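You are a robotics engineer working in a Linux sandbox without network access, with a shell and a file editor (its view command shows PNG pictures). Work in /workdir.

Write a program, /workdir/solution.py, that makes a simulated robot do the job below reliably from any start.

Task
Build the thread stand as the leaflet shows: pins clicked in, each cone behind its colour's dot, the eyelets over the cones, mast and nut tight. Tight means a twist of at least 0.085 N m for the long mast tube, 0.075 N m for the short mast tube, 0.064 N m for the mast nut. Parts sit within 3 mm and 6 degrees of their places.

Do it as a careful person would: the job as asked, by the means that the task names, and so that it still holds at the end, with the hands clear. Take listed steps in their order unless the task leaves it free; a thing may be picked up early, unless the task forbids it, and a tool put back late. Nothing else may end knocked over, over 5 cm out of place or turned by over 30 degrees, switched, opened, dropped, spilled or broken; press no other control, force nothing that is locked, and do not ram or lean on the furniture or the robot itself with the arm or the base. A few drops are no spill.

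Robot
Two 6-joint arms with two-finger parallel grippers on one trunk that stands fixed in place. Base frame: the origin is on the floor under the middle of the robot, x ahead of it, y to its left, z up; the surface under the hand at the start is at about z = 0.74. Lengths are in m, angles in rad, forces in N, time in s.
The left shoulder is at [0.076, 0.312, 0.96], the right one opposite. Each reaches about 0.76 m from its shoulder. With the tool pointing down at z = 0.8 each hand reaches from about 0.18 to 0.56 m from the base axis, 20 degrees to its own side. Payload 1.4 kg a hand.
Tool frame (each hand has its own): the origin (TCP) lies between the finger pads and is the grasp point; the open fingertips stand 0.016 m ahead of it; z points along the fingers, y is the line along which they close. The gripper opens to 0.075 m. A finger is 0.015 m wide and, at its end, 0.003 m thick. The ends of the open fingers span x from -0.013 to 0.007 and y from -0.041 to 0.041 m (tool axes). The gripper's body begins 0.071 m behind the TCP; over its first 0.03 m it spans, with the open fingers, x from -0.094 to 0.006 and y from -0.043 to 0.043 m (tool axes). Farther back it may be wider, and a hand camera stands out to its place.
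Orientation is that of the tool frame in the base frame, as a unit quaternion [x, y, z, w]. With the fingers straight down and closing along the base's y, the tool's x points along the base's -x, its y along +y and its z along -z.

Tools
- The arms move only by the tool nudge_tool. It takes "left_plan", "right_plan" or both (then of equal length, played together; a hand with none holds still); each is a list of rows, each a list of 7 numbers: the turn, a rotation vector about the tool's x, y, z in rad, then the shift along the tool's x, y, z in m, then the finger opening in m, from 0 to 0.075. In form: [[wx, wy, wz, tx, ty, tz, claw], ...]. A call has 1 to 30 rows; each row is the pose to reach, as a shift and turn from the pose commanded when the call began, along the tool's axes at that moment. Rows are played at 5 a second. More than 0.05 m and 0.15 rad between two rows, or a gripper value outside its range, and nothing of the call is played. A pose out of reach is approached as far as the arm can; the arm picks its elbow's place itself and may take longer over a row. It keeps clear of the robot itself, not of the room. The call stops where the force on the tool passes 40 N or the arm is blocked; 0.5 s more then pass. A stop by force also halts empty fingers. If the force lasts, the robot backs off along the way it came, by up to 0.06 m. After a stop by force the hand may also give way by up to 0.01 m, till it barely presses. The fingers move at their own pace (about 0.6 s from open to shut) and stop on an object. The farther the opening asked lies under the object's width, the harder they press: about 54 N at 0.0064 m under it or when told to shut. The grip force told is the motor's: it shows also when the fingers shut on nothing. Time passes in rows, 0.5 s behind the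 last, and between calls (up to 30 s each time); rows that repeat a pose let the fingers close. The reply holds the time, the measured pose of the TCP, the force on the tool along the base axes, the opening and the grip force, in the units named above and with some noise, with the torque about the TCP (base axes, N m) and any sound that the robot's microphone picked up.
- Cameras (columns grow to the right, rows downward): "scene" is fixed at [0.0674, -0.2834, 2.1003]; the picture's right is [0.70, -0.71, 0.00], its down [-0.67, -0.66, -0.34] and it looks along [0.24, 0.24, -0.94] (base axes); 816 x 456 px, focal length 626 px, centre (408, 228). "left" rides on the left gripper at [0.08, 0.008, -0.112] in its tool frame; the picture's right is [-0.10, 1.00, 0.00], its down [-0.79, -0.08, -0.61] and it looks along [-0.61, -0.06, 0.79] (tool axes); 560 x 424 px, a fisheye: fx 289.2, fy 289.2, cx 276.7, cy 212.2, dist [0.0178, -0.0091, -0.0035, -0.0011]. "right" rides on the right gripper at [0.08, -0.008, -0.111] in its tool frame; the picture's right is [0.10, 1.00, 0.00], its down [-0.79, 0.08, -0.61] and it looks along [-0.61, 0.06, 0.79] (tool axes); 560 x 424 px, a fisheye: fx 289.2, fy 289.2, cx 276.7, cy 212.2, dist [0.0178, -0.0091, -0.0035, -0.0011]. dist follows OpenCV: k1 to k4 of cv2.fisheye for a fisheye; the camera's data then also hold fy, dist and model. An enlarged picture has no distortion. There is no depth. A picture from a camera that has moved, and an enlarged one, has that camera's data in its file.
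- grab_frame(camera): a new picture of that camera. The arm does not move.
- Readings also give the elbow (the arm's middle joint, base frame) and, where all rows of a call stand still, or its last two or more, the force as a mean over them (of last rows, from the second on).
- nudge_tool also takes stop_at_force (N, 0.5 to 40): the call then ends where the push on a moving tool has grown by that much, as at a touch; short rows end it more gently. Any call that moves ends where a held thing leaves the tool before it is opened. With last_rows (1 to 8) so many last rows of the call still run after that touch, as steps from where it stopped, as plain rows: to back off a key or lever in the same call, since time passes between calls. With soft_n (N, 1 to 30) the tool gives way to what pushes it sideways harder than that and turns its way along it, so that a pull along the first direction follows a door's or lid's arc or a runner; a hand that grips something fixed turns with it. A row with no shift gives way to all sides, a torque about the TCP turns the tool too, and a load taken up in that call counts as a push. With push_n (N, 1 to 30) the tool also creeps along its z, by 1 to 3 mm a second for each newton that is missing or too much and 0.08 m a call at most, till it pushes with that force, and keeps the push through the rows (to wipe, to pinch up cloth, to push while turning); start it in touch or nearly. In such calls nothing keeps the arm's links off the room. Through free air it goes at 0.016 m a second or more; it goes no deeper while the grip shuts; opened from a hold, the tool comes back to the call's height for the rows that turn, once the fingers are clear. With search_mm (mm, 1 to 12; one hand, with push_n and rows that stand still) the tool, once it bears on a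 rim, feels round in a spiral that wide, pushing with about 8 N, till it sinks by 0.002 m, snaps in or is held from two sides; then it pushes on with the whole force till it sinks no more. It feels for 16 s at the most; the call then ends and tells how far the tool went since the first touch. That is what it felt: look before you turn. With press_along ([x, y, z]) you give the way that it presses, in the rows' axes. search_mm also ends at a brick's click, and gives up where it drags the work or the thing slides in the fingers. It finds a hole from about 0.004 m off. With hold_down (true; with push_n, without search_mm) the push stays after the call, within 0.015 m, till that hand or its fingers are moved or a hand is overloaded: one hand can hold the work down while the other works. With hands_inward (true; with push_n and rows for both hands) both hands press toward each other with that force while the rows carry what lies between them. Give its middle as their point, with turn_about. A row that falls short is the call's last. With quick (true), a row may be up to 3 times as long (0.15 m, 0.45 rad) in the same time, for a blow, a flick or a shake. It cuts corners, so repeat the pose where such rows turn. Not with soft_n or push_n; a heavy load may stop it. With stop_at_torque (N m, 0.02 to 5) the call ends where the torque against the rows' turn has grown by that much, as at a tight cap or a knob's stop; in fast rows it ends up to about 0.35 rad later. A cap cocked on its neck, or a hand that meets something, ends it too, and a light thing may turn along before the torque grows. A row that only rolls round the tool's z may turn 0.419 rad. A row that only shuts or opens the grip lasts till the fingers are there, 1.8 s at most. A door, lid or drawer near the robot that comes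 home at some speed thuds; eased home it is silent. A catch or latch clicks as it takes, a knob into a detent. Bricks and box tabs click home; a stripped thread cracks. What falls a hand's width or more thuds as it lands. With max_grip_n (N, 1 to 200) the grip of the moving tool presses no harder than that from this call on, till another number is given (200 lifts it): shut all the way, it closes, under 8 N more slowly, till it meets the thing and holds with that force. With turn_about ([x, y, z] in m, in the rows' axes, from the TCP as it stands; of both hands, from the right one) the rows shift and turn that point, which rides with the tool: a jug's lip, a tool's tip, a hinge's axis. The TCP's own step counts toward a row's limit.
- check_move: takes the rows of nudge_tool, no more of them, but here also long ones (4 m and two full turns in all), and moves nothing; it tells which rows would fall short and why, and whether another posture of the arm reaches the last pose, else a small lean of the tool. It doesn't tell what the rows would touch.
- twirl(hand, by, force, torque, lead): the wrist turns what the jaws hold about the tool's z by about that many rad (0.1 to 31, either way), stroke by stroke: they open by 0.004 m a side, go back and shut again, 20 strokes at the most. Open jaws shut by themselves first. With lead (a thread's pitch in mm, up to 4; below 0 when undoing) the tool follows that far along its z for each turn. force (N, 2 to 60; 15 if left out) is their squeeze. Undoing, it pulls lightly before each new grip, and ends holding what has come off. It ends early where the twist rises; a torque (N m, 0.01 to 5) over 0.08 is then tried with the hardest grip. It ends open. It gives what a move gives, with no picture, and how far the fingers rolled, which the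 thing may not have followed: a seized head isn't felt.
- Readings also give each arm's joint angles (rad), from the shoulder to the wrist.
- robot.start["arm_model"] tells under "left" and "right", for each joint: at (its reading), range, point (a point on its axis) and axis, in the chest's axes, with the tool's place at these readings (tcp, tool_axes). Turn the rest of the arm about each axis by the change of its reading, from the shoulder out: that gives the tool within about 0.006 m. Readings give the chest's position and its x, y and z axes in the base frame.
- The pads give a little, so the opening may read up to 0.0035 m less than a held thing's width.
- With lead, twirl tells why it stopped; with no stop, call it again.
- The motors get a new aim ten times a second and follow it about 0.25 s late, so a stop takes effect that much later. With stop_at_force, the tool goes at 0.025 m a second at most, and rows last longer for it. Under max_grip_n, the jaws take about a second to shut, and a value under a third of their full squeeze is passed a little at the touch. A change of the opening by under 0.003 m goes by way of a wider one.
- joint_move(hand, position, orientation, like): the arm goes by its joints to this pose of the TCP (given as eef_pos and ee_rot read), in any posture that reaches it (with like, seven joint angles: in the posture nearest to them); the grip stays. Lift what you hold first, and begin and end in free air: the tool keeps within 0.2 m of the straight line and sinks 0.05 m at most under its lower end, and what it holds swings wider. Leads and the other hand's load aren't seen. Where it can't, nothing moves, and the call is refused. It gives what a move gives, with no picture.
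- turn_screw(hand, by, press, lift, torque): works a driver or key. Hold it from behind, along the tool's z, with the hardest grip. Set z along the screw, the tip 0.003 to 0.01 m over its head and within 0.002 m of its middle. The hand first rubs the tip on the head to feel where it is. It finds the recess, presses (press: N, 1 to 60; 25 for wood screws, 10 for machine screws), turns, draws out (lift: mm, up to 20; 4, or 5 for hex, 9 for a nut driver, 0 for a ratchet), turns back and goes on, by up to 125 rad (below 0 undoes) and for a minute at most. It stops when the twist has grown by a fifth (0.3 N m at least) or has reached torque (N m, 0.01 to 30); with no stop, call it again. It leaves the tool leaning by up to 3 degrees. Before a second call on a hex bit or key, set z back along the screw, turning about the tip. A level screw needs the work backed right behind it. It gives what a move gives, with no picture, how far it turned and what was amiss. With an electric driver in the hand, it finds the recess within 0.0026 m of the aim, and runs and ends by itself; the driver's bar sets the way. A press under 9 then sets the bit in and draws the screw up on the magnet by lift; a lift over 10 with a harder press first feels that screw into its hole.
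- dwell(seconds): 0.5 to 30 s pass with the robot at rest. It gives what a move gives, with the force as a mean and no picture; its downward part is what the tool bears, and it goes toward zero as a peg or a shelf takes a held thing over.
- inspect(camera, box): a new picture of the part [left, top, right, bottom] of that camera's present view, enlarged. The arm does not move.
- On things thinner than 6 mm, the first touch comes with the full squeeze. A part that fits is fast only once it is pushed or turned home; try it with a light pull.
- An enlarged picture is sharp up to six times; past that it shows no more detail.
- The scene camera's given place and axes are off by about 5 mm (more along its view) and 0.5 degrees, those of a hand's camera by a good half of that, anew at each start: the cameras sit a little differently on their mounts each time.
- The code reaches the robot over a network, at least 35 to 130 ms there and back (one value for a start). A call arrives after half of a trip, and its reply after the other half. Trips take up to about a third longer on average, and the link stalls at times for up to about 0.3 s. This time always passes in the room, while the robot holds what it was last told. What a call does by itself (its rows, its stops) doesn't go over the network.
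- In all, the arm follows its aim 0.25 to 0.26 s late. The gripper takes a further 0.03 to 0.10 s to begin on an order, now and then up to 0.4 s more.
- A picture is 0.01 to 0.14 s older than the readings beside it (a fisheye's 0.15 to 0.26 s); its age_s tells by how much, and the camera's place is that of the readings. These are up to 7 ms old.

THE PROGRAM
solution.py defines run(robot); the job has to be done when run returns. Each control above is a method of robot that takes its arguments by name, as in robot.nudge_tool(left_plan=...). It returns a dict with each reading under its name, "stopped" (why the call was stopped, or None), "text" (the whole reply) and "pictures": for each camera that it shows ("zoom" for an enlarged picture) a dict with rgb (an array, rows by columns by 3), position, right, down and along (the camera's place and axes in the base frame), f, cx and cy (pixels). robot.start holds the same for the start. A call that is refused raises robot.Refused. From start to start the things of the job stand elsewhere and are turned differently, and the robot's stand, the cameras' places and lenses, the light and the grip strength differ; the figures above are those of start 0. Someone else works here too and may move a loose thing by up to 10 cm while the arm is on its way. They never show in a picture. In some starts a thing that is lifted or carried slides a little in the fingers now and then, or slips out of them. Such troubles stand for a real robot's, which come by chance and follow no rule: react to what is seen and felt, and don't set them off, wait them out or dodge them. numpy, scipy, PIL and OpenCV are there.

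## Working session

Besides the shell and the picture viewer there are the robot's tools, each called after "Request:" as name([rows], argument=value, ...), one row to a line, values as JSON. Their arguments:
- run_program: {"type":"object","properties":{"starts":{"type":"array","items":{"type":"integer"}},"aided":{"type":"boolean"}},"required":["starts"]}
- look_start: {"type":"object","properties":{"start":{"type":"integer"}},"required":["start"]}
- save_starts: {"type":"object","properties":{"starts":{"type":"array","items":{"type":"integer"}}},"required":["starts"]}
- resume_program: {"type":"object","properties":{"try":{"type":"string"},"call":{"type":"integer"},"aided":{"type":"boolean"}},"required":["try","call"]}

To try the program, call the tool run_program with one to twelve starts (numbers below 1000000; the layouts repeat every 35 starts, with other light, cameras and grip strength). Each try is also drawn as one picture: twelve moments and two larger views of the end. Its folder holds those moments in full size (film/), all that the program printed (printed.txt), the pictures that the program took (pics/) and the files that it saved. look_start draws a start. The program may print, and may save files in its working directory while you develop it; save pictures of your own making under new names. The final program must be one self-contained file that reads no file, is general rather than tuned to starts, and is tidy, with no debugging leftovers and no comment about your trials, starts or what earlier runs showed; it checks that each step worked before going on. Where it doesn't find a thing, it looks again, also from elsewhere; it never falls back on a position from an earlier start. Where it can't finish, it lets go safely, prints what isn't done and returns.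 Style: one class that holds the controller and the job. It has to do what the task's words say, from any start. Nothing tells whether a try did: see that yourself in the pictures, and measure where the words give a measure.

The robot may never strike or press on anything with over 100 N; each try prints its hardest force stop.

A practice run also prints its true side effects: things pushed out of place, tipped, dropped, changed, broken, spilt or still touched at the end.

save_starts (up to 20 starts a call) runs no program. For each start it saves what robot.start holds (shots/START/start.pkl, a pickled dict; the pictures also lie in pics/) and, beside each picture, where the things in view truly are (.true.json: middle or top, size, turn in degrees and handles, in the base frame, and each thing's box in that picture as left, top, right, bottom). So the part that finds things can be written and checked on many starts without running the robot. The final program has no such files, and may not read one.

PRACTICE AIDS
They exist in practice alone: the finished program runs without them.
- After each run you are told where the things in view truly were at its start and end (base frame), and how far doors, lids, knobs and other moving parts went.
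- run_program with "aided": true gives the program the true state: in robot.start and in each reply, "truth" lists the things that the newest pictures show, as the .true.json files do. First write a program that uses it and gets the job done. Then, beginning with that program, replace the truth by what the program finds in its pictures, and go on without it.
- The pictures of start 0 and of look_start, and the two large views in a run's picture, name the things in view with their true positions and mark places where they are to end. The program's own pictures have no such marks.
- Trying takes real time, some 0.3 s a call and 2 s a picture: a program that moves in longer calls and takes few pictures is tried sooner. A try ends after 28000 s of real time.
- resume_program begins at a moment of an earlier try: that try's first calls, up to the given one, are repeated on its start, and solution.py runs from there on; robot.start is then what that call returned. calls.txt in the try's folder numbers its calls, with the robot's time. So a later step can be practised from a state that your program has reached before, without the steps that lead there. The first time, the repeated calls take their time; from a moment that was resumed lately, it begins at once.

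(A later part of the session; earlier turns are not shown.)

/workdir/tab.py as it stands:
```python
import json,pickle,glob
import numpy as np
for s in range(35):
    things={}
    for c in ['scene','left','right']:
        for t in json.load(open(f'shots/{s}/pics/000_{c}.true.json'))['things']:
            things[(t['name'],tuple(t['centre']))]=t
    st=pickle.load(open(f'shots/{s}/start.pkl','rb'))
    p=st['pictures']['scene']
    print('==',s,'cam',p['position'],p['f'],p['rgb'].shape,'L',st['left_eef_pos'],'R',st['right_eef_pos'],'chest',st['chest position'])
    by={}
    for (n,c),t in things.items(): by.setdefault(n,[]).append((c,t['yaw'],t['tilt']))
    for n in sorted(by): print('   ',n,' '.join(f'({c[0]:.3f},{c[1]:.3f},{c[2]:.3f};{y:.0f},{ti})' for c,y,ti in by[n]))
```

```bash
cd /workdir; python3 tab.py | tail -n +169 | grep -v -e 'short mast' -e 'guide arm' -e 'long mast' | cut -c1-200
```

```text
== 21 cam [-0.3914 -0.7973  2.1191] 626.4 (456, 816, 3) L [0.3012, 0.253, 1.0064] R [0.2719, -0.0221, 0.9715] chest [0.0001, 0.0002, 0.96]
    cone holder (0.203,0.002,0.764;-12,28) (0.267,0.360,0.762;-122,19) (0.237,0.247,0.768;157,0) (0.330,0.366,0.757;96,0)
    mast nut (0.480,0.300,0.758;-90,0)
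    overlock cone (0.350,-0.245,0.801;-90,0) (0.265,-0.160,0.801;-90,0) (0.277,-0.257,0.801;-19,0) (0.350,-0.160,0.801;-90,0)
    spool pin (0.410,0.200,0.801;-90,0) (0.410,0.248,0.801;-90,0) (0.460,0.224,0.801;-90,0) (0.460,0.272,0.801;-90,0)
== 22 cam [ 0.0914 -0.123   1.7654] 558.1 (456, 816, 3) L [0.3308, 0.2668, 1.0228] R [0.3032, -0.3876, 0.9692] chest [-0.0002, -0.0, 0.96]
    cone holder (0.470,0.327,0.757;-113,0) (0.508,0.235,0.757;31,0) (0.184,0.301,0.764;-23,30) (0.406,0.308,0.762;75,20)
    mast nut (0.430,0.250,0.758;-90,0)
    overlock cone (0.300,-0.295,0.801;-90,0) (0.215,-0.210,0.801;-90,0) (0.215,-0.295,0.801;-90,0) (0.300,-0.210,0.801;-90,0)
    spool pin (0.360,0.150,0.801;-90,0) (0.360,0.198,0.801;-90,0) (0.410,0.174,0.801;-90,0) (0.410,0.222,0.801;-90,0)
== 23 cam [-0.0138 -0.2065  2.1006] 626.4 (456, 816, 3) L [0.2532, 0.3042, 1.0168] R [0.2731, 0.0097, 0.9718] chest [-0.0001, 0.0, 0.9601]
    cone holder (0.281,0.232,0.768;-123,0) (0.366,0.252,0.768;-167,0) (0.577,0.266,0.757;169,0) (0.247,0.366,0.757;-130,0)
    mast nut (0.480,0.300,0.758;-90,0)
    overlock cone (0.350,-0.245,0.801;-90,0) (0.265,-0.160,0.801;-90,0) (0.251,-0.241,0.801;-99,0) (0.350,-0.160,0.801;-90,0)
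    spool pin (0.410,0.200,0.801;-90,0) (0.410,0.248,0.801;-90,0) (0.460,0.224,0.801;-90,0) (0.460,0.272,0.801;-90,0)
== 24 cam [ 0.1495 -0.6975  1.3556] 525.6 (456, 816, 3) L [0.319, 0.2333, 0.9712] R [0.2709, -0.0321, 0.9966] chest [0.0001, -0.0, 0.9601]
    cone holder (0.585,0.215,0.757;95,0) (0.255,0.303,0.763;63,22) (0.251,0.216,0.763;131,24) (0.609,0.295,0.757;-107,0)
    mast nut (0.530,0.250,0.758;-90,0)
    overlock cone (0.400,-0.295,0.801;-90,0) (0.315,-0.210,0.801;-90,0) (0.296,-0.302,0.801;-167,0) (0.400,-0.210,0.801;-90,0)
    spool pin (0.460,0.150,0.801;-90,0) (0.460,0.198,0.801;-90,0) (0.510,0.174,0.801;-90,0) (0.510,0.222,0.801;-90,0)
== 25 cam [-0.5375 -0.8529  2.0416] 626.4 (456, 816, 3) L [0.2365, 0.4865, 0.9705] R [0.2807, -0.4328, 0.9706] chest [-0.0001, 0.0002, 0.9599]
    cone holder (0.297,0.168,0.762;94,20) (0.668,0.190,0.757;-85,0) (0.603,0.269,0.757;-86,0) (0.413,0.228,0.768;-148,0)
    mast nut (0.580,0.200,0.758;-90,0)
    overlock cone (0.450,-0.345,0.801;-90,0) (0.365,-0.260,0.801;-90,0) (0.365,-0.345,0.801;-90,0) (0.450,-0.260,0.801;-90,0)
    spool pin (0.510,0.100,0.801;-90,0) (0.510,0.148,0.801;-90,0) (0.560,0.124,0.801;-90,0) (0.560,0.172,0.801;-90,0)
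== 26 cam [0.1911 0.0859 1.8183] 626.4 (456, 816, 3) L [0.2359, 0.4878, 1.0134] R [0.3185, -0.0983, 0.9717] chest [0.0002, -0.0001, 0.96]
    cone holder (0.499,0.276,0.757;62,0) (0.465,0.201,0.768;10,0) (0.248,0.153,0.763;31,21) (0.396,0.123,0.768;-33,0)
    mast nut (0.530,0.200,0.758;-90,0)
    overlock cone (0.400,-0.345,0.801;-90,0) (0.315,-0.260,0.801;-90,0) (0.315,-0.345,0.801;-90,0) (0.400,-0.260,0.801;-90,0)
    spool pin (0.460,0.100,0.801;-90,0) (0.460,0.148,0.801;-90,0) (0.510,0.124,0.801;-90,0) (0.510,0.172,0.801;-90,0)
== 27 cam [-0.1833  0.583   1.3251] 626.4 (456, 816, 3) L [0.3016, 0.3339, 0.9712] R [0.2743, 0.0017, 0.9717] chest [0.0002, 0.0, 0.9601]
    cone holder (0.397,0.253,0.768;-105,0) (0.244,0.240,0.762;-144,18) (0.245,-0.012,0.757;168,0) (0.351,0.385,0.768;-30,0)
    mast nut (0.530,0.350,0.758;-90,0)
    overlock cone (0.400,-0.195,0.801;-90,0) (0.315,-0.110,0.801;-90,0) (0.315,-0.195,0.801;-90,0) (0.400,-0.110,0.801;-90,0)
    spool pin (0.460,0.250,0.801;-90,0) (0.460,0.298,0.801;-90,0) (0.510,0.274,0.801;-90,0) (0.510,0.322,0.801;-90,0)
== 28 cam [-0.168  -0.8952  2.1759] 626.4 (456, 816, 3) L [0.2793, 0.1826, 1.0262] R [0.2962, -0.4005, 0.9688] chest [-0.0001, -0.0001, 0.96]
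    cone holder (0.409,0.312,0.762;164,18) (0.352,0.225,0.768;82,0) (0.263,0.302,0.764;3,28) (0.538,0.236,0.757;-9,0)
    mast nut (0.480,0.250,0.758;-90,0)
    overlock cone (0.365,-0.281,0.801;171,0) (0.265,-0.210,0.801;-90,0) (0.265,-0.295,0.801;-90,0) (0.350,-0.210,0.801;-90,0)
    spool pin (0.410,0.150,0.801;-90,0) (0.410,0.198,0.801;-90,0) (0.460,0.174,0.801;-90,0) (0.460,0.222,0.801;-90,0)
== 29 cam [ 0.1896 -0.0857  1.79  ] 525.0 (456, 816, 3) L [0.2222, 0.4994, 0.9968] R [0.2719, -0.0372, 1.0041] chest [-0.0001, -0.0001, 0.9602]
    cone holder (0.511,0.310,0.757;41,0) (0.248,0.141,0.763;-96,21) (0.252,-0.107,0.764;-21,26) (0.245,0.068,0.762;70,19)
    mast nut (0.548,0.229,0.758;157,0)
    overlock cone (0.400,-0.295,0.801;-90,0) (0.315,-0.210,0.801;-90,0) (0.315,-0.295,0.801;-90,0) (0.400,-0.210,0.801;-90,0)
    spool pin (0.460,0.150,0.801;-90,0) (0.460,0.198,0.801;-90,0) (0.510,0.174,0.801;-90,0) (0.510,0.222,0.801;-90,0)
== 30 cam [-0.3992 -1.3285  1.3312] 626.4 (456, 816, 3) L [0.3362, 0.345, 0.9712] R [0.274, -0.0141, 0.9712] chest [-0.0001, 0.0, 0.9599]
    cone holder (0.305,0.186,0.768;163,0) (0.517,0.367,0.757;22,0) (0.444,0.389,0.757;-157,0) (0.261,0.303,0.768;164,0)
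    mast nut (0.480,0.300,0.758;-90,0)
    overlock cone (0.350,-0.245,0.801;-90,0) (0.265,-0.160,0.801;-90,0) (0.265,-0.245,0.801;-90,0) (0.350,-0.160,0.801;-90,0)
    spool pin (0.410,0.200,0.801;-90,0) (0.410,0.248,0.801;-90,0) (0.460,0.224,0.801;-90,0) (0.460,0.272,0.801;-90,0)
== 31 cam [ 0.1665 -0.1922  1.7727] 525.3 (456, 816, 3) L [0.2496, 0.3063, 1.0049] R [0.2734, 0.0217, 0.9716] chest [-0.0001, 0.0001, 0.9599]
    cone holder (0.294,0.231,0.768;32,0) (0.362,0.422,0.757;-20,0) (0.277,0.324,0.768;34,0) (0.195,0.205,0.762;112,19)
    mast nut (0.496,0.350,0.758;-24,0)
    overlock cone (0.350,-0.195,0.801;-90,0) (0.265,-0.110,0.801;-90,0) (0.265,-0.195,0.801;-90,0) (0.350,-0.110,0.801;-90,0)
    spool pin (0.410,0.250,0.801;-90,0) (0.410,0.298,0.801;-90,0) (0.460,0.274,0.801;-90,0) (0.460,0.322,0.801;-90,0)
== 32 cam [-0.0437 -1.0831  1.5235] 626.4 (456, 816, 3) L [0.3002, 0.1461, 0.9715] R [0.3111, -0.1209, 1.0042] chest [-0.0002, -0.0002, 0.9601]
    cone holder (0.276,0.186,0.768;16,0) (0.530,0.210,0.757;-1,0) (0.251,0.129,0.768;-89,0) (0.352,0.232,0.757;-177,0)
    mast nut (0.480,0.150,0.758;-90,0)
    overlock cone (0.350,-0.395,0.801;-90,0) (0.265,-0.310,0.801;-90,0) (0.265,-0.395,0.801;-90,0) (0.350,-0.310,0.801;-90,0)
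    spool pin (0.410,0.050,0.801;-90,0) (0.410,0.098,0.801;-90,0) (0.460,0.074,0.801;-90,0) (0.460,0.122,0.801;-90,0)
== 33 cam [ 0.1521 -0.1333  1.7718] 541.8 (456, 816, 3) L [0.3266, 0.4091, 0.9718] R [0.2735, 0.0171, 0.9714] chest [0.0001, -0.0, 0.9601]
    cone holder (0.410,0.408,0.762;-162,20) (0.246,0.268,0.762;41,19) (0.549,0.408,0.763;81,21) (0.244,0.133,0.757;143,0)
    mast nut (0.530,0.350,0.758;-90,0)
    overlock cone (0.400,-0.195,0.801;-90,0) (0.315,-0.110,0.801;-90,0) (0.298,-0.203,0.801;-41,0) (0.400,-0.110,0.801;-90,0)
    spool pin (0.460,0.250,0.801;-90,0) (0.460,0.298,0.801;-90,0) (0.510,0.274,0.801;-90,0) (0.510,0.322,0.801;-90,0)
== 34 cam [0.2579 0.529  1.6515] 484.0 (456, 816, 3) L [0.297, 0.2585, 0.9716] R [0.3035, -0.3887, 0.9698] chest [0.0, -0.0001, 0.9599]
    cone holder (0.508,0.392,0.757;-87,0) (0.380,0.318,0.768;-116,0) (0.450,0.376,0.757;72,0) (0.293,0.207,0.762;-179,17)
    mast nut (0.580,0.300,0.758;-90,0)
    overlock cone (0.450,-0.245,0.801;-90,0) (0.365,-0.160,0.801;-90,0) (0.351,-0.246,0.801;105,0) (0.450,-0.160,0.801;-90,0)
    spool pin (0.510,0.200,0.801;-90,0) (0.510,0.248,0.801;-90,0) (0.560,0.224,0.801;-90,0) (0.560,0.272,0.801;-90,0)
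```

View /workdir/pics/mont0.png

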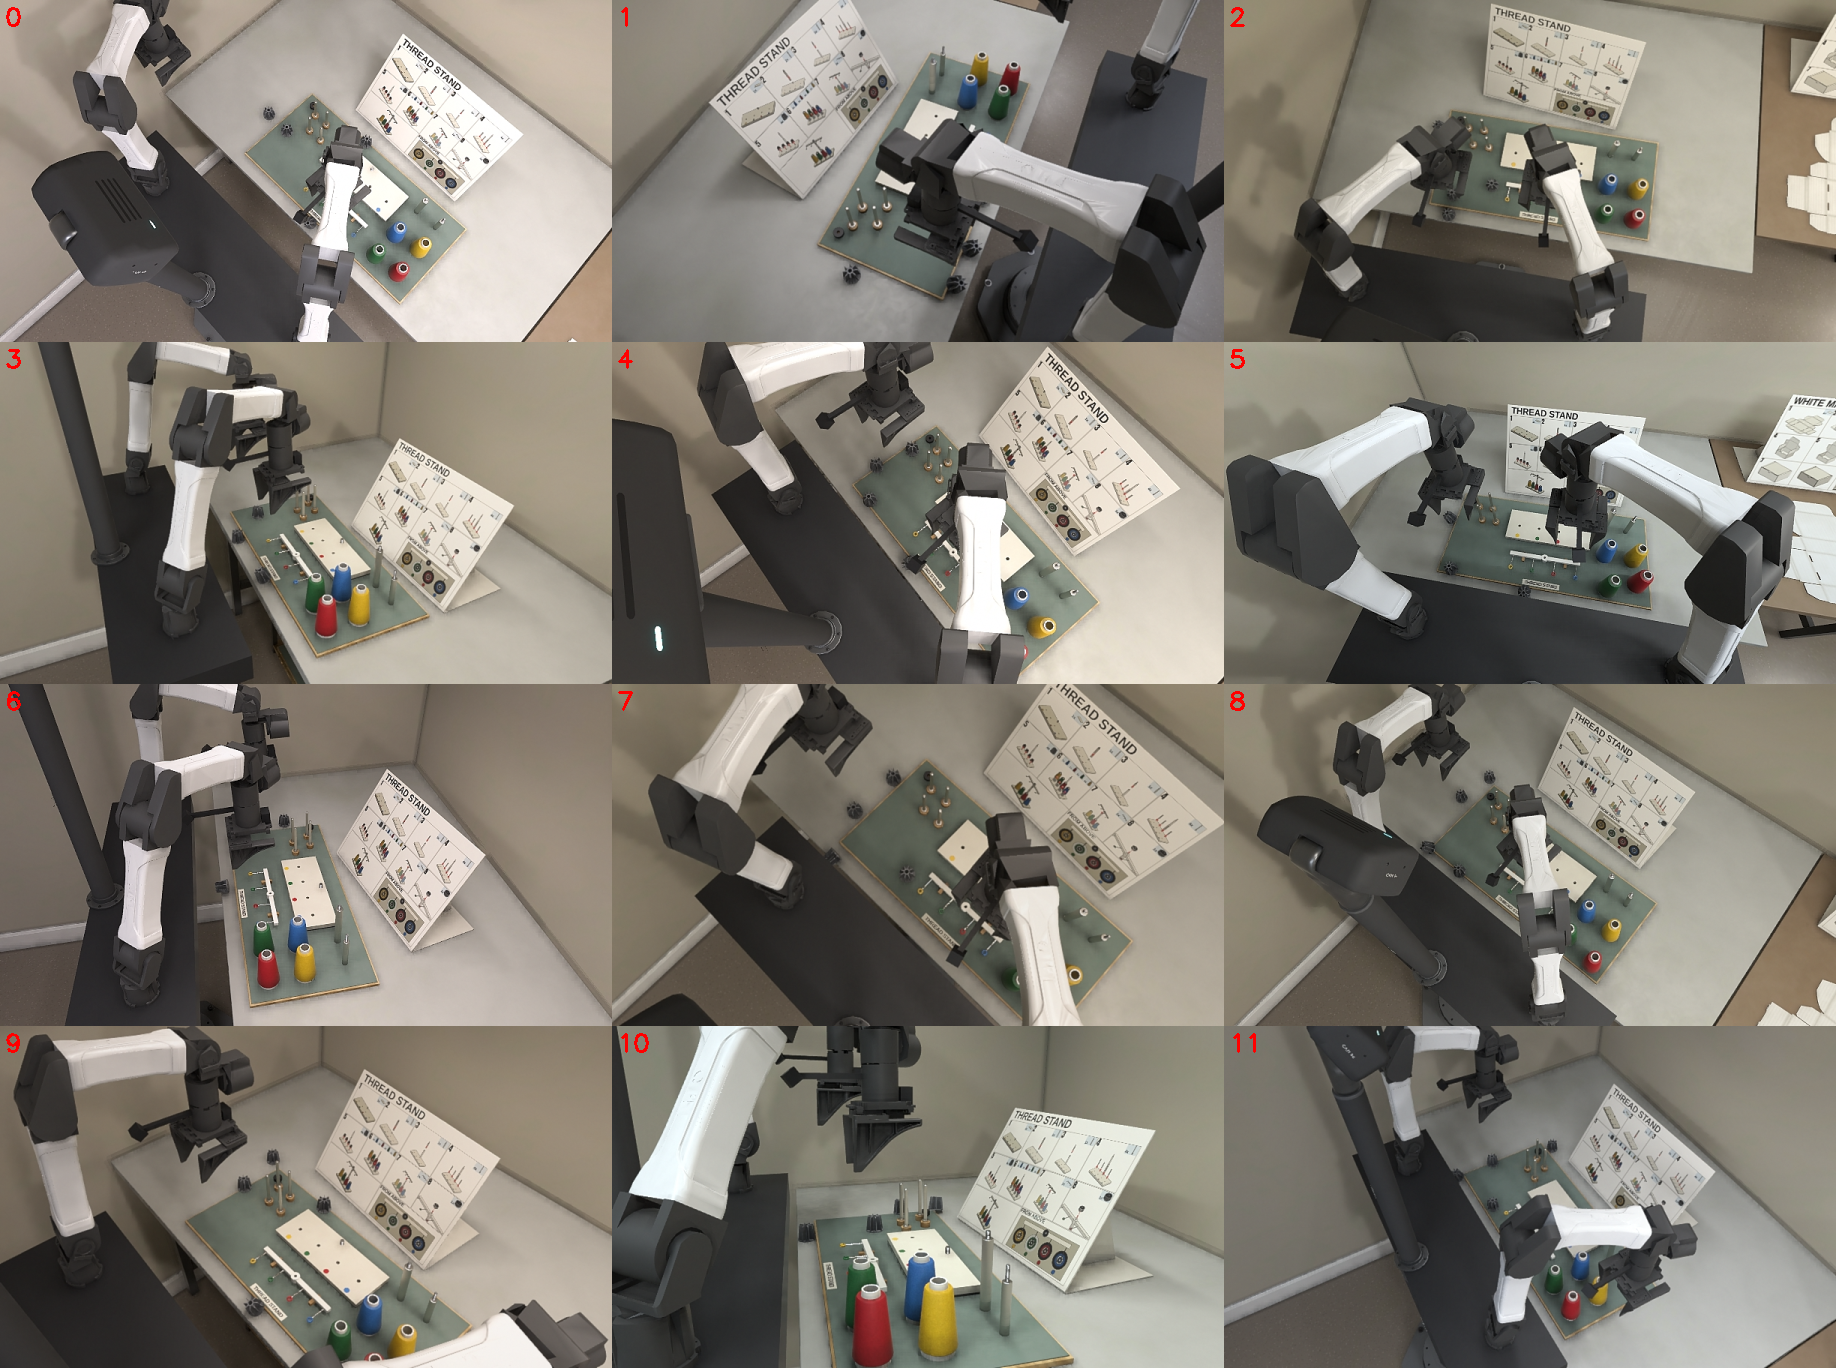

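```bash
cd /workdir; cat > solution.py <<'E'
import numpy as np, pickle
def run(robot):
    print([m for m in dir(robot) if not m.startswith('_')])
    print(robot.start.keys())
    for box in [[470,100,760,400],[490,130,630,240],[580,140,720,260],[480,200,620,320],[560,220,700,340],[520,270,660,400],[340,190,460,290],[350,260,500,380],[290,270,400,400],[460,250,560,430],[300,290,480,456],[250,230,340,300]]:
        r=robot.inspect(camera='scene',box=box)
        z=r['pictures']['zoom']
        print({k:(v if k!='rgb' else v.shape) for k,v in z.items()})
    print(r['text'])
E
```

```text
(no output)
```

Request:
run_program(starts=[10], aided=true)

```text
start 10: the program ran to its end; ended at 2 s after 12 calls; force stops 0; side effects: none; picture: runs/004_start10/film.png
truly, at the start (base frame, m): cone holder middle [0.344, 0.279, 0.768], turned 49.0 degrees; cone holder middle [0.196, 0.288, 0.757], turned -167.0 degrees; cone holder middle [0.525, 0.408, 0.762], turned 124.0 degrees; cone holder middle [0.428, 0.387, 0.768], turned -95.0 degrees; overlock cone middle [0.35, -0.195, 0.801], turned -90.0 degrees; overlock cone middle [0.265, -0.11, 0.801], turned -90.0 degrees; overlock cone middle [0.265, -0.195, 0.801], turned -90.0 degrees; overlock cone middle [0.35, -0.11, 0.801], turned -90.0 degrees; thread guide arm middle [0.287, 0.07, 0.766], turned -90.0 degrees; spool pin middle [0.41, 0.25, 0.801], turned -90.0 degrees; spool pin middle [0.41, 0.298, 0.801], turned -90.0 degrees; spool pin middle [0.46, 0.274, 0.801], turned -90.0 degrees; spool pin middle [0.46, 0.322, 0.801], turned -90.0 degrees; long mast tube middle [0.45, -0.11, 0.814], turned -90.0 degrees; short mast tube middle [0.45, -0.18, 0.803], turned -90.0 degrees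; mast nut middle [0.48, 0.35, 0.758], turned -90.0 degrees
truly, at the end (base frame, m): cone holder middle [0.344, 0.279, 0.768], turned 49.0 degrees; cone holder middle [0.196, 0.288, 0.757], turned -167.0 degrees; cone holder middle [0.525, 0.408, 0.762], turned 124.0 degrees; cone holder middle [0.428, 0.387, 0.768], turned -95.0 degrees; overlock cone middle [0.35, -0.195, 0.801], turned -90.0 degrees; overlock cone middle [0.265, -0.11, 0.801], turned -90.0 degrees; overlock cone middle [0.265, -0.195, 0.801], turned -90.0 degrees; overlock cone middle [0.35, -0.11, 0.801], turned -90.0 degrees; thread guide arm middle [0.287, 0.07, 0.766], turned -90.0 degrees; spool pin middle [0.41, 0.25, 0.801], turned -90.0 degrees; spool pin middle [0.41, 0.298, 0.801], turned -90.0 degrees; spool pin middle [0.46, 0.274, 0.801], turned -90.0 degrees; spool pin middle [0.46, 0.322, 0.801], turned -90.0 degrees; long mast tube middle [0.45, -0.11, 0.814], turned -90.0 degrees; short mast tube middle [0.45, -0.18, 0.803], turned -90.0 degrees; mast nut middle [0.48, 0.35, 0.758], turned -90.0 degrees
[ 0.2384,  0.9298, -0.2804]), 'f': 2380.4, 'cx': -511.6, 'cy': 334.4, 'age_s': 0.09, 'rgb': (456, 816, 3)}
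{'position': array([ 0.1847, -0.6949,  1.1136]), 'right': array([ 0.9687, -0.2484,  0.    ]), 'down': array([-0.0696, -0.2716, -0.9599]), 'along': array([ 0.2384,  0.9298, -0.2804]), 'f': 2380.4, 'cx': -131.6, 'cy': 106.4, 'age_s': 0.087, 'rgb': (456, 816, 3)}
{'position': array([ 0.1847, -0.6949,  1.1136]), 'right': array([ 0.9687, -0.2484,  0.    ]), 'down': array([-0.0696, -0.2716, -0.9599]), 'along': array([ 0.2384,  0.9298, -0.2804]), 'f': 2380.4, 'cx': -435.6, 'cy': 30.4, 'age_s': 0.094, 'rgb': (456, 816, 3)}
{'position': array([ 0.1847, -0.6949,  1.1136]), 'right': array([ 0.9687, -0.2484,  0.    ]), 'down': array([-0.0696, -0.2716, -0.9599]), 'along': array([ 0.2384,  0.9298, -0.2804]), 'f': 2197.3, 'cx': -230.4, 'cy': -147.3, 'age_s': 0.088, 'rgb': (456, 816, 3)}
{'position': array([ 0.1847, -0.6949,  1.1136]), 'right': array([ 0.9687, -0.2484,  0.    ]), 'down': array([-0.0696, -0.2716, -0.9599]), 'along': array([ 0.2384,  0.9298, -0.2804]), 'f': 2856.5, 'cx': 444.5, 'cy': 173.3, 'age_s': 0.085, 'rgb': (456, 816, 3)}
{'position': array([ 0.1847, -0.6949,  1.1136]), 'right': array([ 0.9687, -0.2484,  0.    ]), 'down': array([-0.0696, -0.2716, -0.9599]), 'along': array([ 0.2384,  0.9298, -0.2804]), 'f': 2380.4, 'cx': 343.4, 'cy': -121.6, 'age_s': 0.095, 'rgb': (456, 816, 3)}
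{'position': array([ 0.1847, -0.6949,  1.1136]), 'right': array([ 0.9687, -0.2484,  0.    ]), 'down': array([-0.0696, -0.2716, -0.9599]), 'along': array([ 0.2384,  0.9298, -0.2804]), 'f': 2197.3, 'cx': 629.0, 'cy': -147.3, 'age_s': 0.069, 'rgb': (456, 816, 3)}
{'position': array([ 0.1847, -0.6949,  1.1136]), 'right': array([ 0.9687, -0.2484,  0.    ]), 'down': array([-0.0696, -0.2716, -0.9599]), 'along': array([ 0.2384,  0.9298, -0.2804]), 'f': 1586.9, 'cx': 149.6, 'cy': -55.7, 'age_s': 0.066, 'rgb': (456, 816, 3)}
{'position': array([ 0.1847, -0.6949,  1.1136]), 'right': array([ 0.9687, -0.2484,  0.    ]), 'down': array([-0.0696, -0.2716, -0.9599]), 'along': array([ 0.2384,  0.9298, -0.2804]), 'f': 1720.8, 'cx': 457.4, 'cy': -170.3, 'age_s': 0.084, 'rgb': (456, 816, 3)}
{'position': array([ 0.1847, -0.6949,  1.1136]), 'right': array([ 0.9687, -0.2484,  0.    ]), 'down': array([-0.0696, -0.2716, -0.9599]), 'along': array([ 0.2384,  0.9298, -0.2804]), 'f': 4080.7, 'cx': 1144.1, 'cy': -13.0, 'age_s': 0.081, 'rgb': (456, 816, 3)}
6.51 times; it has an f, cx and cy of its own
```

```bash
cd /workdir; ls -R runs/004_start10; cat runs/004_start10/printed.txt | head -5 | cut -c1-1500; cat runs/004_start10/calls.txt
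```

```text
runs/004_start10:
calls.txt
film
film.png
pics
printed.txt
solution.py

runs/004_start10/film:
00_0s.png
01_0s.png
02_0s.png
03_0s.png
04_0s.png
05_0s.png
06_2s.png
07_2s.png
08_2s.png
09_2s.png
10_2s.png
11_2s.png

runs/004_start10/pics:
000_left.json
000_left.png
000_right.json
000_right.png
000_scene.json
000_scene.png
001_zoom.json
001_zoom.png
002_zoom.json
002_zoom.png
003_zoom.json
003_zoom.png
004_zoom.json
004_zoom.png
005_zoom.json
005_zoom.png
006_zoom.json
006_zoom.png
007_zoom.json
007_zoom.png
008_zoom.json
008_zoom.png
009_zoom.json
009_zoom.png
010_zoom.json
010_zoom.png
011_zoom.json
011_zoom.png
012_zoom.json
012_zoom.png
['Refused', 'start']
dict_keys(['stopped', 'text', 't', 'left_eef_pos', 'left_ee_rot', 'left_force', 'left_wrist_torque', 'left_finger_gap', 'left_finger_force', 'left_joint angles', 'left_elbow', 'right_eef_pos', 'right_ee_rot', 'right_force', 'right_wrist_torque', 'right_finger_gap', 'right_finger_force', 'right_joint angles', 'right_elbow', 'chest position', 'chest axes', 'truth', 'pictures', 'arm_model'])
{'position': array([ 0.1847, -0.6949,  1.1136]), 'right': array([ 0.9687, -0.2484,  0.    ]), 'down': array([-0.0696, -0.2716, -0.9599]), 'along': array([ 0.2384,  0.9298, -0.2804]), 'f': 952.2, 'cx': 195.8, 'cy': 194.6, 'age_s': 0.088, 'rgb': (456, 816, 3)}
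{'position': array([ 0.1847, -0.6949,  1.1136]), 'right': array([ 0.9687, -0.2484,  0.    ]), 'down': array([-0.0696, -0.2716, -0.9599]), 'along': array([ 0.2384,  0.9298, -0.2804]), 'f': 2596.8, 'cx': -222.1, 'cy': 406.3, 'age_s': 0.072, 'rgb': (456, 816, 3)}
{'position': array([ 0.1847, -0.6949,  1.1136]), 'right': array([ 0.9687, -0.2484,  0.    ]), 'down': array([-0.0696, -0.2716, -0.9599]), 'along': array([ 0.2384,  0.9298, -0.2804]), 'f': 2380.4, 'cx': -511.6, 'cy': 334.4, 'age_s': 0.09, 'rgb': (456, 816, 3)}
1 0.1 s inspect
2 0.3 s inspect
3 0.4 s inspect
4 0.5 s inspect
5 0.7 s inspect
6 0.8 s inspect
7 1.0 s inspect
8 1.1 s inspect
9 1.2 s inspect
10 1.4 s inspect
11 1.5 s inspect
12 1.6 s inspect
```

```bash
cd /workdir; cat > tile.py <<'E'
import sys,cv2,numpy as np
def tile(files,out,cols=2,scale=1.0,label=True):
    ims=[]
    for f in files:
        im=cv2.imread(f) if isinstance(f,str) else f
        if scale!=1: im=cv2.resize(im,None,fx=scale,fy=scale,interpolation=cv2.INTER_AREA if scale<1 else cv2.INTER_CUBIC)
        if label and isinstance(f,str): cv2.putText(im,f.split('/')[-1][:-4],(3,14),0,0.5,(0,0,255),1)
        ims.append(im)
    h=max(i.shape[0] for i in ims); w=max(i.shape[1] for i in ims)
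    rows=(len(ims)+cols-1)//cols
    o=np.zeros((rows*h,cols*w,3),np.uint8)
    for k,i in enumerate(ims): o[k//cols*h:k//cols*h+i.shape[0],k%cols*w:k%cols*w+i.shape[1]]=i
    cv2.imwrite(out,o)
if __name__=='__main__':
    tile(sys.argv[4:],sys.argv[1],int(sys.argv[2]),float(sys.argv[3]))
E
d=runs/004_start10/pics; python3 tile.py pics/a.png 2 1 $d/00[1-6]_zoom.png;  python3 tile.py pics/b.png 2 1 $d/00[7-9]_zoom.png $d/01*_zoom.png
```

```text
(no output)
```

View /workdir/pics/a.png

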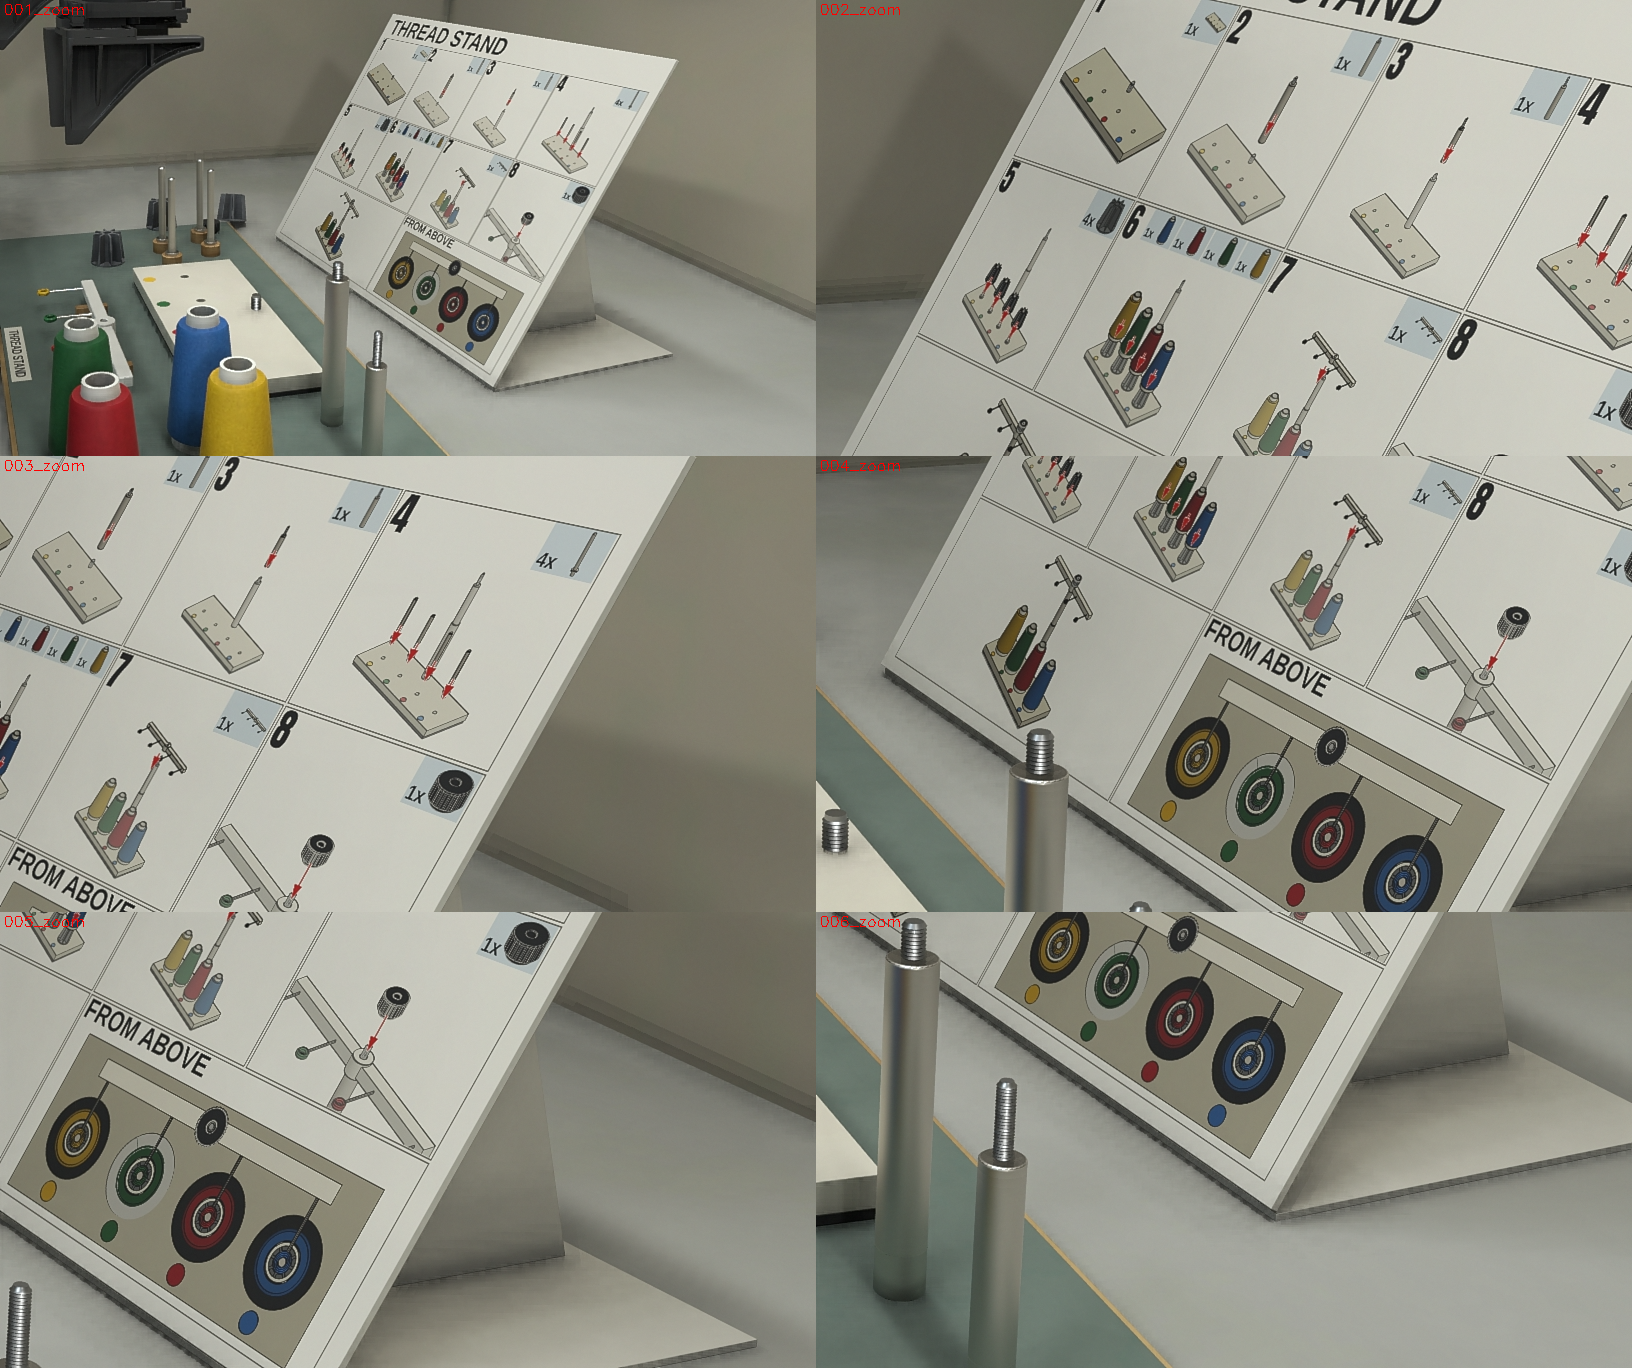

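View /workdir/pics/b.png

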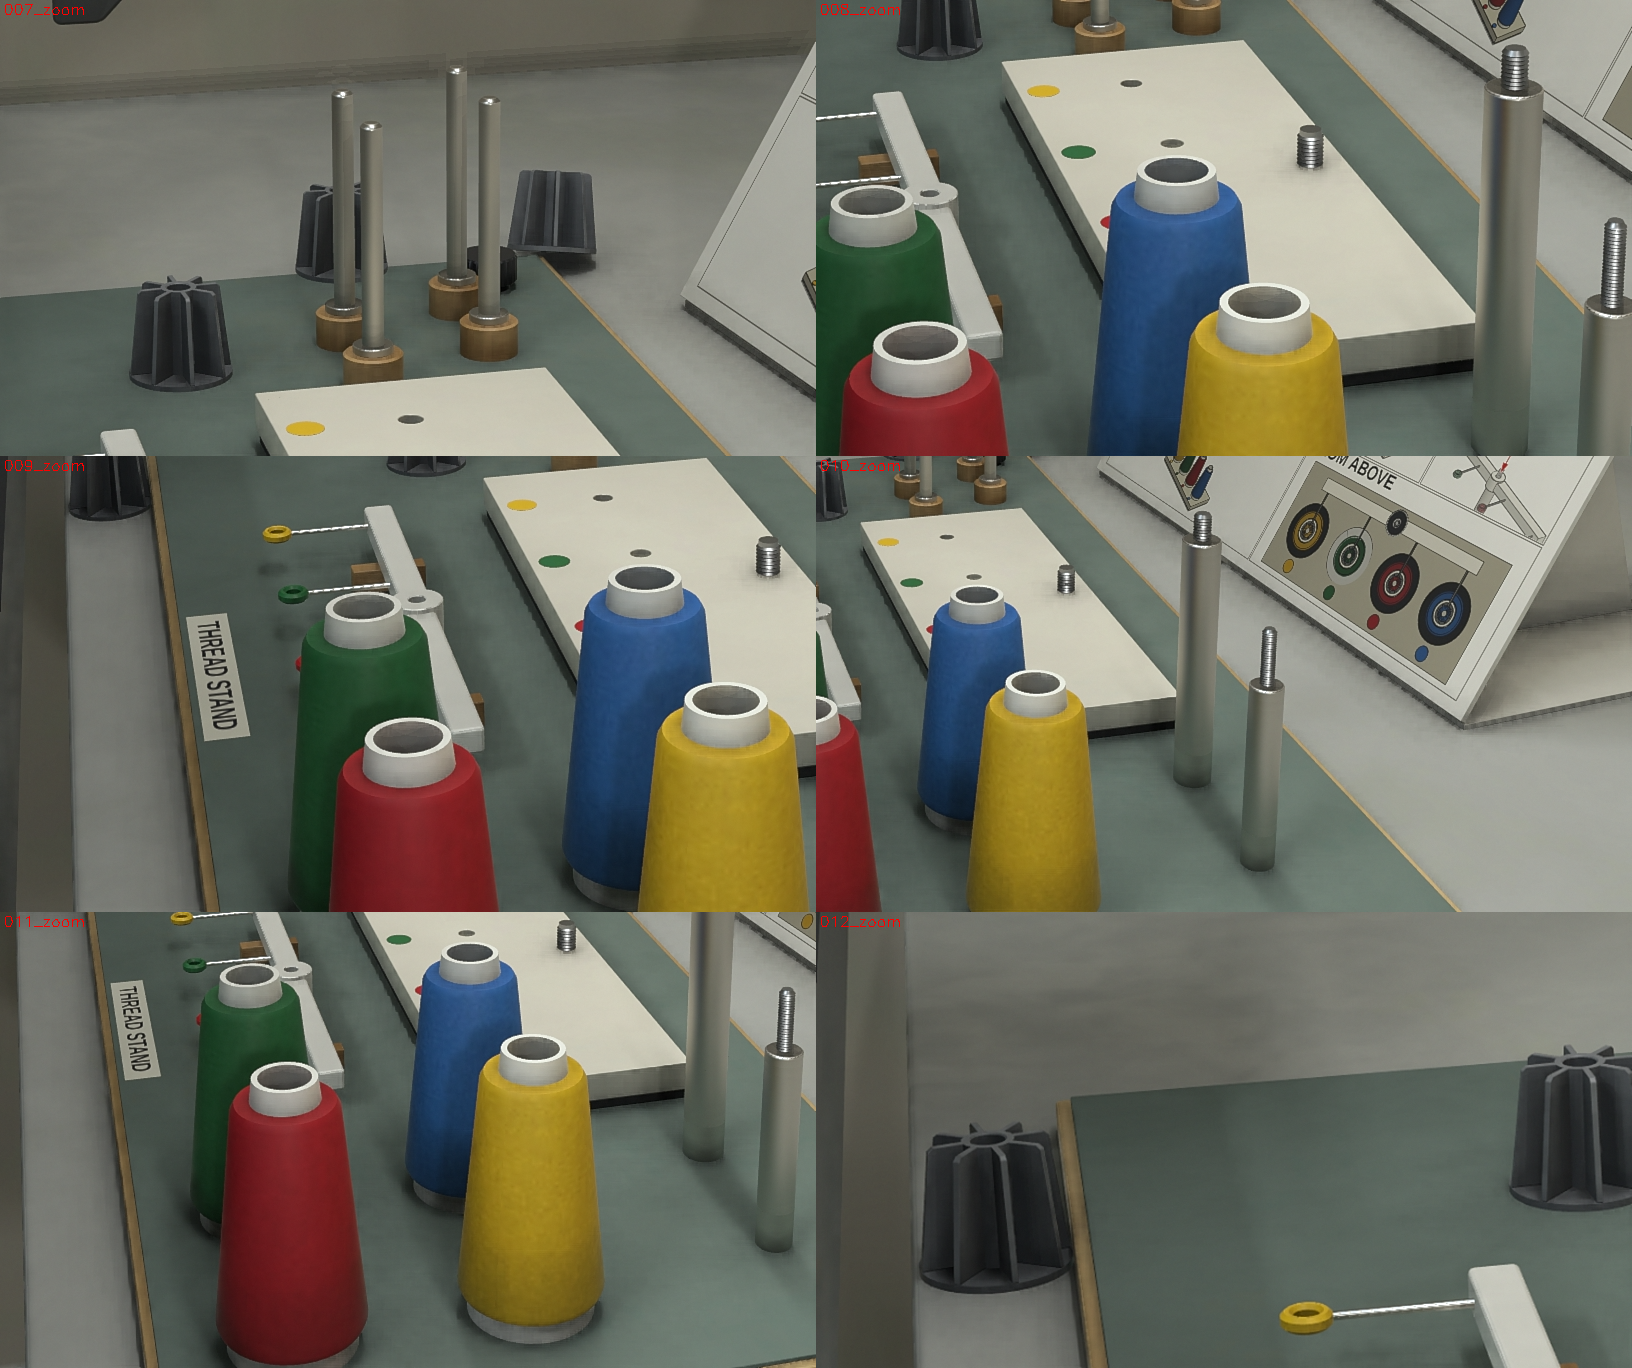

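```bash
cd /workdir; cat > kin.py <<'E'
import numpy as np, pickle
from scipy.spatial.transform import Rotation as Rot
def rv(v): return Rot.from_rotvec(v).as_matrix()
class Arm:
    def __init__(s,start,side):
        m=start['arm_model'][side]; idx=[0,1,3,4,5,6]
        s.at=np.array(m['at'])[idx]; s.rng=np.array(m['range'])[idx]
        C=np.array(start['chest axes']).T; c=np.array(start['chest position'])
        s.pt=np.array(m['point'])[idx]@C.T+c; ax=np.array(m['axis'])[idx]@C.T; s.ax=ax/np.linalg.norm(ax,axis=1)[:,None]
        s.p=C@np.array(m['tcp'])+c; s.R=Rot.from_matrix(C@np.array(m['tool_axes']).T).as_matrix()
    def fk(s,q,full=False):
        R=np.eye(3); t=np.zeros(3); P=[];A=[]
        for i in range(6):
            P.append(R@s.pt[i]+t);A.append(R@s.ax[i])
            Ri=rv(s.ax[i]*(q[i]-s.at[i])); t=t+R@(s.pt[i]-Ri@s.pt[i]); R=R@Ri
        if full: return R@s.p+t,R@s.R,np.array(P),np.array(A)
        return R@s.p+t,R@s.R
    def ik(s,p,R,q):
        q=np.array(q,float)
        for it in range(60):
            p0,R0,P,A=s.fk(q,True)
            e=np.r_[p-p0,0.2*Rot.from_matrix(R@R0.T).as_rotvec()]
            if np.linalg.norm(e)<1e-5: break
            J=np.vstack([np.cross(A,p0-P).T,0.2*A.T])
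            d=J.T@np.linalg.solve(J@J.T+1e-5*np.eye(6),e)
            d*=min(1,0.3/np.abs(d).max())
            q=np.clip(q+d,s.rng[:,0],s.rng[:,1])
        return q,np.linalg.norm(e)
def down(yaw):
    return rv([0,0,yaw])@np.diag([-1.,1,-1])
if __name__=='__main__':
    np.set_printoptions(precision=3,suppress=True,linewidth=200)
    st=pickle.load(open('shots/0/start.pkl','rb'))
    for side in ['left','right']:
        a=Arm(st,side)
        print(side,a.fk(np.zeros(6),True))
    a=Arm(st,'right')
    for z in [0.76,0.85,0.9,0.96,0.99,1.02,1.05,1.08]:
        print('z',z)
        for x,y in [(0.39,-0.03),(0.44,0.07),(0.54,-0.13),(0.54,0.07),(0.5,0.16),(0.55,-0.38),(0.215,-0.3),(0.2,-0.1),(0.67,-0.2)]:
            az=np.arctan2(y+0.3,x-0.06)
            ok=[]
            for yaw in np.radians(np.arange(-180,180,15)):
                q0=a.at.copy(); q0[0]=az; q0[5]=np.clip(az-yaw,-2,2)
                q,e=a.ik(np.array([x,y,z]),down(yaw),q0)
                if e<1e-3: ok.append(int(round(np.degrees(yaw))))
            print('  ',x,y,'az',round(np.degrees(az)),ok)
E
python3 kin.py
```

```text
left (array([0.064, 0.134, 1.543]), array([[ 1., -0., -0.],
       [-0.,  0., -1.],
       [ 0.,  1.,  0.]]), array([[ 0.06 ,  0.3  ,  0.919],
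       [ 0.08 ,  0.3  ,  0.96 ],
       [ 0.08 ,  0.3  ,  1.224],
       [ 0.02 ,  0.3  ,  1.469],
       [-0.019,  0.3  ,  1.543],
       [ 0.02 ,  0.265,  1.543]]), array([[ 0.,  0., -1.],
       [ 0.,  1.,  0.],
       [ 0.,  1.,  0.],
       [ 0.,  1.,  0.],
       [-1.,  0., -0.],
       [ 0.,  1., -0.]]))
right (array([ 0.064, -0.134,  1.543]), array([[ 1.,  0.,  0.],
       [-0., -0.,  1.],
       [ 0., -1., -0.]]), array([[ 0.06 , -0.3  ,  0.919],
       [ 0.08 , -0.3  ,  0.96 ],
       [ 0.08 , -0.3  ,  1.224],
       [ 0.02 , -0.3  ,  1.469],
       [-0.02 , -0.3  ,  1.543],
       [ 0.02 , -0.265,  1.543]]), array([[ 0.,  0.,  1.],
       [ 0.,  1.,  0.],
       [ 0.,  1., -0.],
       [ 0.,  1.,  0.],
       [ 1., -0.,  0.],
       [ 0.,  1., -0.]]))
z 0.76
   0.39 -0.03 az 39 [-75, -60, -45, -30, -15, 0, 15, 30, 45, 60, 75, 90, 105, 120, 135, 150]
   0.44 0.07 az 44 [-75, -60, -45, 135, 150, 165]
   0.54 -0.13 az 20 [-90, -75, -60, -45, 75, 90, 105, 120, 135]
   0.54 0.07 az 38 []
   0.5 0.16 az 46 []
   0.55 -0.38 az -9 [-120, -105, -90, -75, -60, -45, 30, 45, 60, 75, 90, 105]
   0.215 -0.3 az 0 [-120, -105, -90, -75, -60, -45, -30, -15, 0, 15, 30, 45, 60, 75, 90, 105, 120]
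   0.2 -0.1 az 55 [-60, -45, -30, -15, 0, 15, 30, 45, 60, 75, 90, 105, 120, 135, 150, 165]
   0.67 -0.2 az 9 []
z 0.85
   0.39 -0.03 az 39 [-75, -60, -45, -30, -15, 0, 15, 30, 45, 60, 75, 90, 105, 120, 135, 150]
   0.44 0.07 az 44 [-75, 165]
   0.54 -0.13 az 20 [-90, -75, 105, 120, 135]
   0.54 0.07 az 38 []
   0.5 0.16 az 46 []
   0.55 -0.38 az -9 [-120, -105, -90, -75, 60, 75, 90, 105]
   0.215 -0.3 az 0 [-120, -105, -90, -75, -60, -45, -30, -15, 0, 15, 30, 45, 60, 75, 90, 105, 120]
   0.2 -0.1 az 55 [-60, -45, -30, -15, 0, 15, 30, 45, 60, 75, 90, 105, 120, 135, 150, 165]
   0.67 -0.2 az 9 []
z 0.9
   0.39 -0.03 az 39 [-75, -60, -45, -30, -15, 0, 15, 30, 45, 60, 75, 90, 105, 120, 135, 150]
   0.44 0.07 az 44 []
   0.54 -0.13 az 20 [-90, 135]
   0.54 0.07 az 38 []
   0.5 0.16 az 46 []
   0.55 -0.38 az -9 [-120, -105, 90, 105]
   0.215 -0.3 az 0 [-120, -105, -90, -75, -60, -45, -30, -15, 0, 15, 30, 45, 60, 75, 90, 105, 120]
   0.2 -0.1 az 55 [-60, -45, -30, -15, 0, 15, 30, 45, 60, 75, 90, 105, 120, 135, 150, 165]
   0.67 -0.2 az 9 []
z 0.96
   0.39 -0.03 az 39 [-75, -60, -45, -30, 105, 120, 135, 150]
   0.44 0.07 az 44 []
   0.54 -0.13 az 20 []
   0.54 0.07 az 38 []
   0.5 0.16 az 46 []
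   0.55 -0.38 az -9 []
   0.215 -0.3 az 0 [-120, -105, -90, -75, -60, -45, -30, -15, 0, 15, 30, 45, 60, 75, 90, 105, 120]
   0.2 -0.1 az 55 [-60, -45, -30, -15, 0, 15, 30, 45, 60, 75, 90, 105, 120, 135, 150, 165]
   0.67 -0.2 az 9 []
z 0.99
   0.39 -0.03 az 39 [-75, 150]
   0.44 0.07 az 44 []
   0.54 -0.13 az 20 []
   0.54 0.07 az 38 []
   0.5 0.16 az 46 []
   0.55 -0.38 az -9 []
   0.215 -0.3 az 0 [-120, -105, -90, -75, -60, -45, -30, -15, 0, 15, 30, 45, 60, 75, 90, 105, 120]
   0.2 -0.1 az 55 [-60, -45, -30, -15, 0, 15, 30, 45, 60, 75, 90, 105, 120, 135, 150, 165]
   0.67 -0.2 az 9 []
z 1.02
   0.39 -0.03 az 39 []
   0.44 0.07 az 44 []
   0.54 -0.13 az 20 []
   0.54 0.07 az 38 []
   0.5 0.16 az 46 []
   0.55 -0.38 az -9 []
   0.215 -0.3 az 0 [-60, -45, -30, -15, 0, 15, 30, 45, 60]
   0.2 -0.1 az 55 [-60, -45, -30, -15, 0, 15, 30, 45, 60, 75, 90, 105, 120, 135, 150, 165]
   0.67 -0.2 az 9 []
z 1.05
   0.39 -0.03 az 39 []
   0.44 0.07 az 44 []
   0.54 -0.13 az 20 []
   0.54 0.07 az 38 []
   0.5 0.16 az 46 []
   0.55 -0.38 az -9 []
   0.215 -0.3 az 0 []
   0.2 -0.1 az 55 []
   0.67 -0.2 az 9 []
z 1.08
   0.39 -0.03 az 39 []
   0.44 0.07 az 44 []
   0.54 -0.13 az 20 []
   0.54 0.07 az 38 []
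   0.5 0.16 az 46 []
   0.55 -0.38 az -9 []
   0.215 -0.3 az 0 []
   0.2 -0.1 az 55 []
   0.67 -0.2 az 9 []
```

```bash
cd /workdir; cat > solution.py <<'E'
import numpy as np, pickle, sys, time, os
from scipy.spatial.transform import Rotation as Rot
def rv(v): return Rot.from_rotvec(v).as_matrix()
def ori(az,tilt): return rv([0,0,az])@rv([0,-tilt,0])@np.diag([-1.,1,-1])
def run(robot):
    np.set_printoptions(precision=4,suppress=True,linewidth=200)
    print(os.getcwd(), os.path.exists('/workdir/kin.py'))
    log=[]
    def call(n,**k):
        t=time.time()
        try: r=getattr(robot,n)(**k)
        except robot.Refused as e:
            print('REFUSED',n,e); return None
        log.append((n,k,r)); print(n,'wall %.2f'%(time.time()-t),'t',r.get('t'),list(r.get('pictures',{}).keys()))
        return r
    def jm(h,p,R):
        r=call('joint_move',hand=h,position=list(map(float,p)),orientation=Rot.from_matrix(R).as_quat().tolist())
        if r: print('   err',np.array(r[h+'_eef_pos'])-p,np.degrees(Rot.from_matrix(Rot.from_quat(r[h+'_ee_rot']).as_matrix()@R.T).as_rotvec()),r[h+'_force'])
        return r
    r=jm('right',np.array([0.30,-0.42,0.99]),ori(-0.3,0.2)); print(r['text'])
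    p=np.array([0.42,0.02,0.93]);R=ori(-0.66,0.5)
    r=jm('left',p,R)
    r=call('grab_frame',camera='left'); print(r['text'])
    r=call('inspect',camera='left',box=[130,20,430,247]); print(r['text']); print({k:v for k,v in r['pictures']['zoom'].items() if k!='rgb'})
    r=call('grab_frame',camera='scene')
    r=call('check_move',left_plan=[[0,0,0,0,0,0.3,0.075]]); print(r['text'],r.keys())
    for ax in [0,1,2]:
        for s in [1]*6+[-1]*6:
            d=np.zeros(3); d[ax]=0.001*s
            r=call('nudge_tool',left_plan=[[0,0,0,*(R.T@d),0.075]])
            p=p+d
            print('   err',np.array(r['left_eef_pos'])-p,np.degrees(Rot.from_matrix(Rot.from_quat(r['left_ee_rot']).as_matrix()@R.T).as_rotvec()),r['left_force'],r['left_joint angles'])
    print(r['text'],r.keys())
    r=call('dwell',seconds=2);print(r['text'])
    pickle.dump(log,open('log.pkl','wb'))
E
```

```text
(no output)
```

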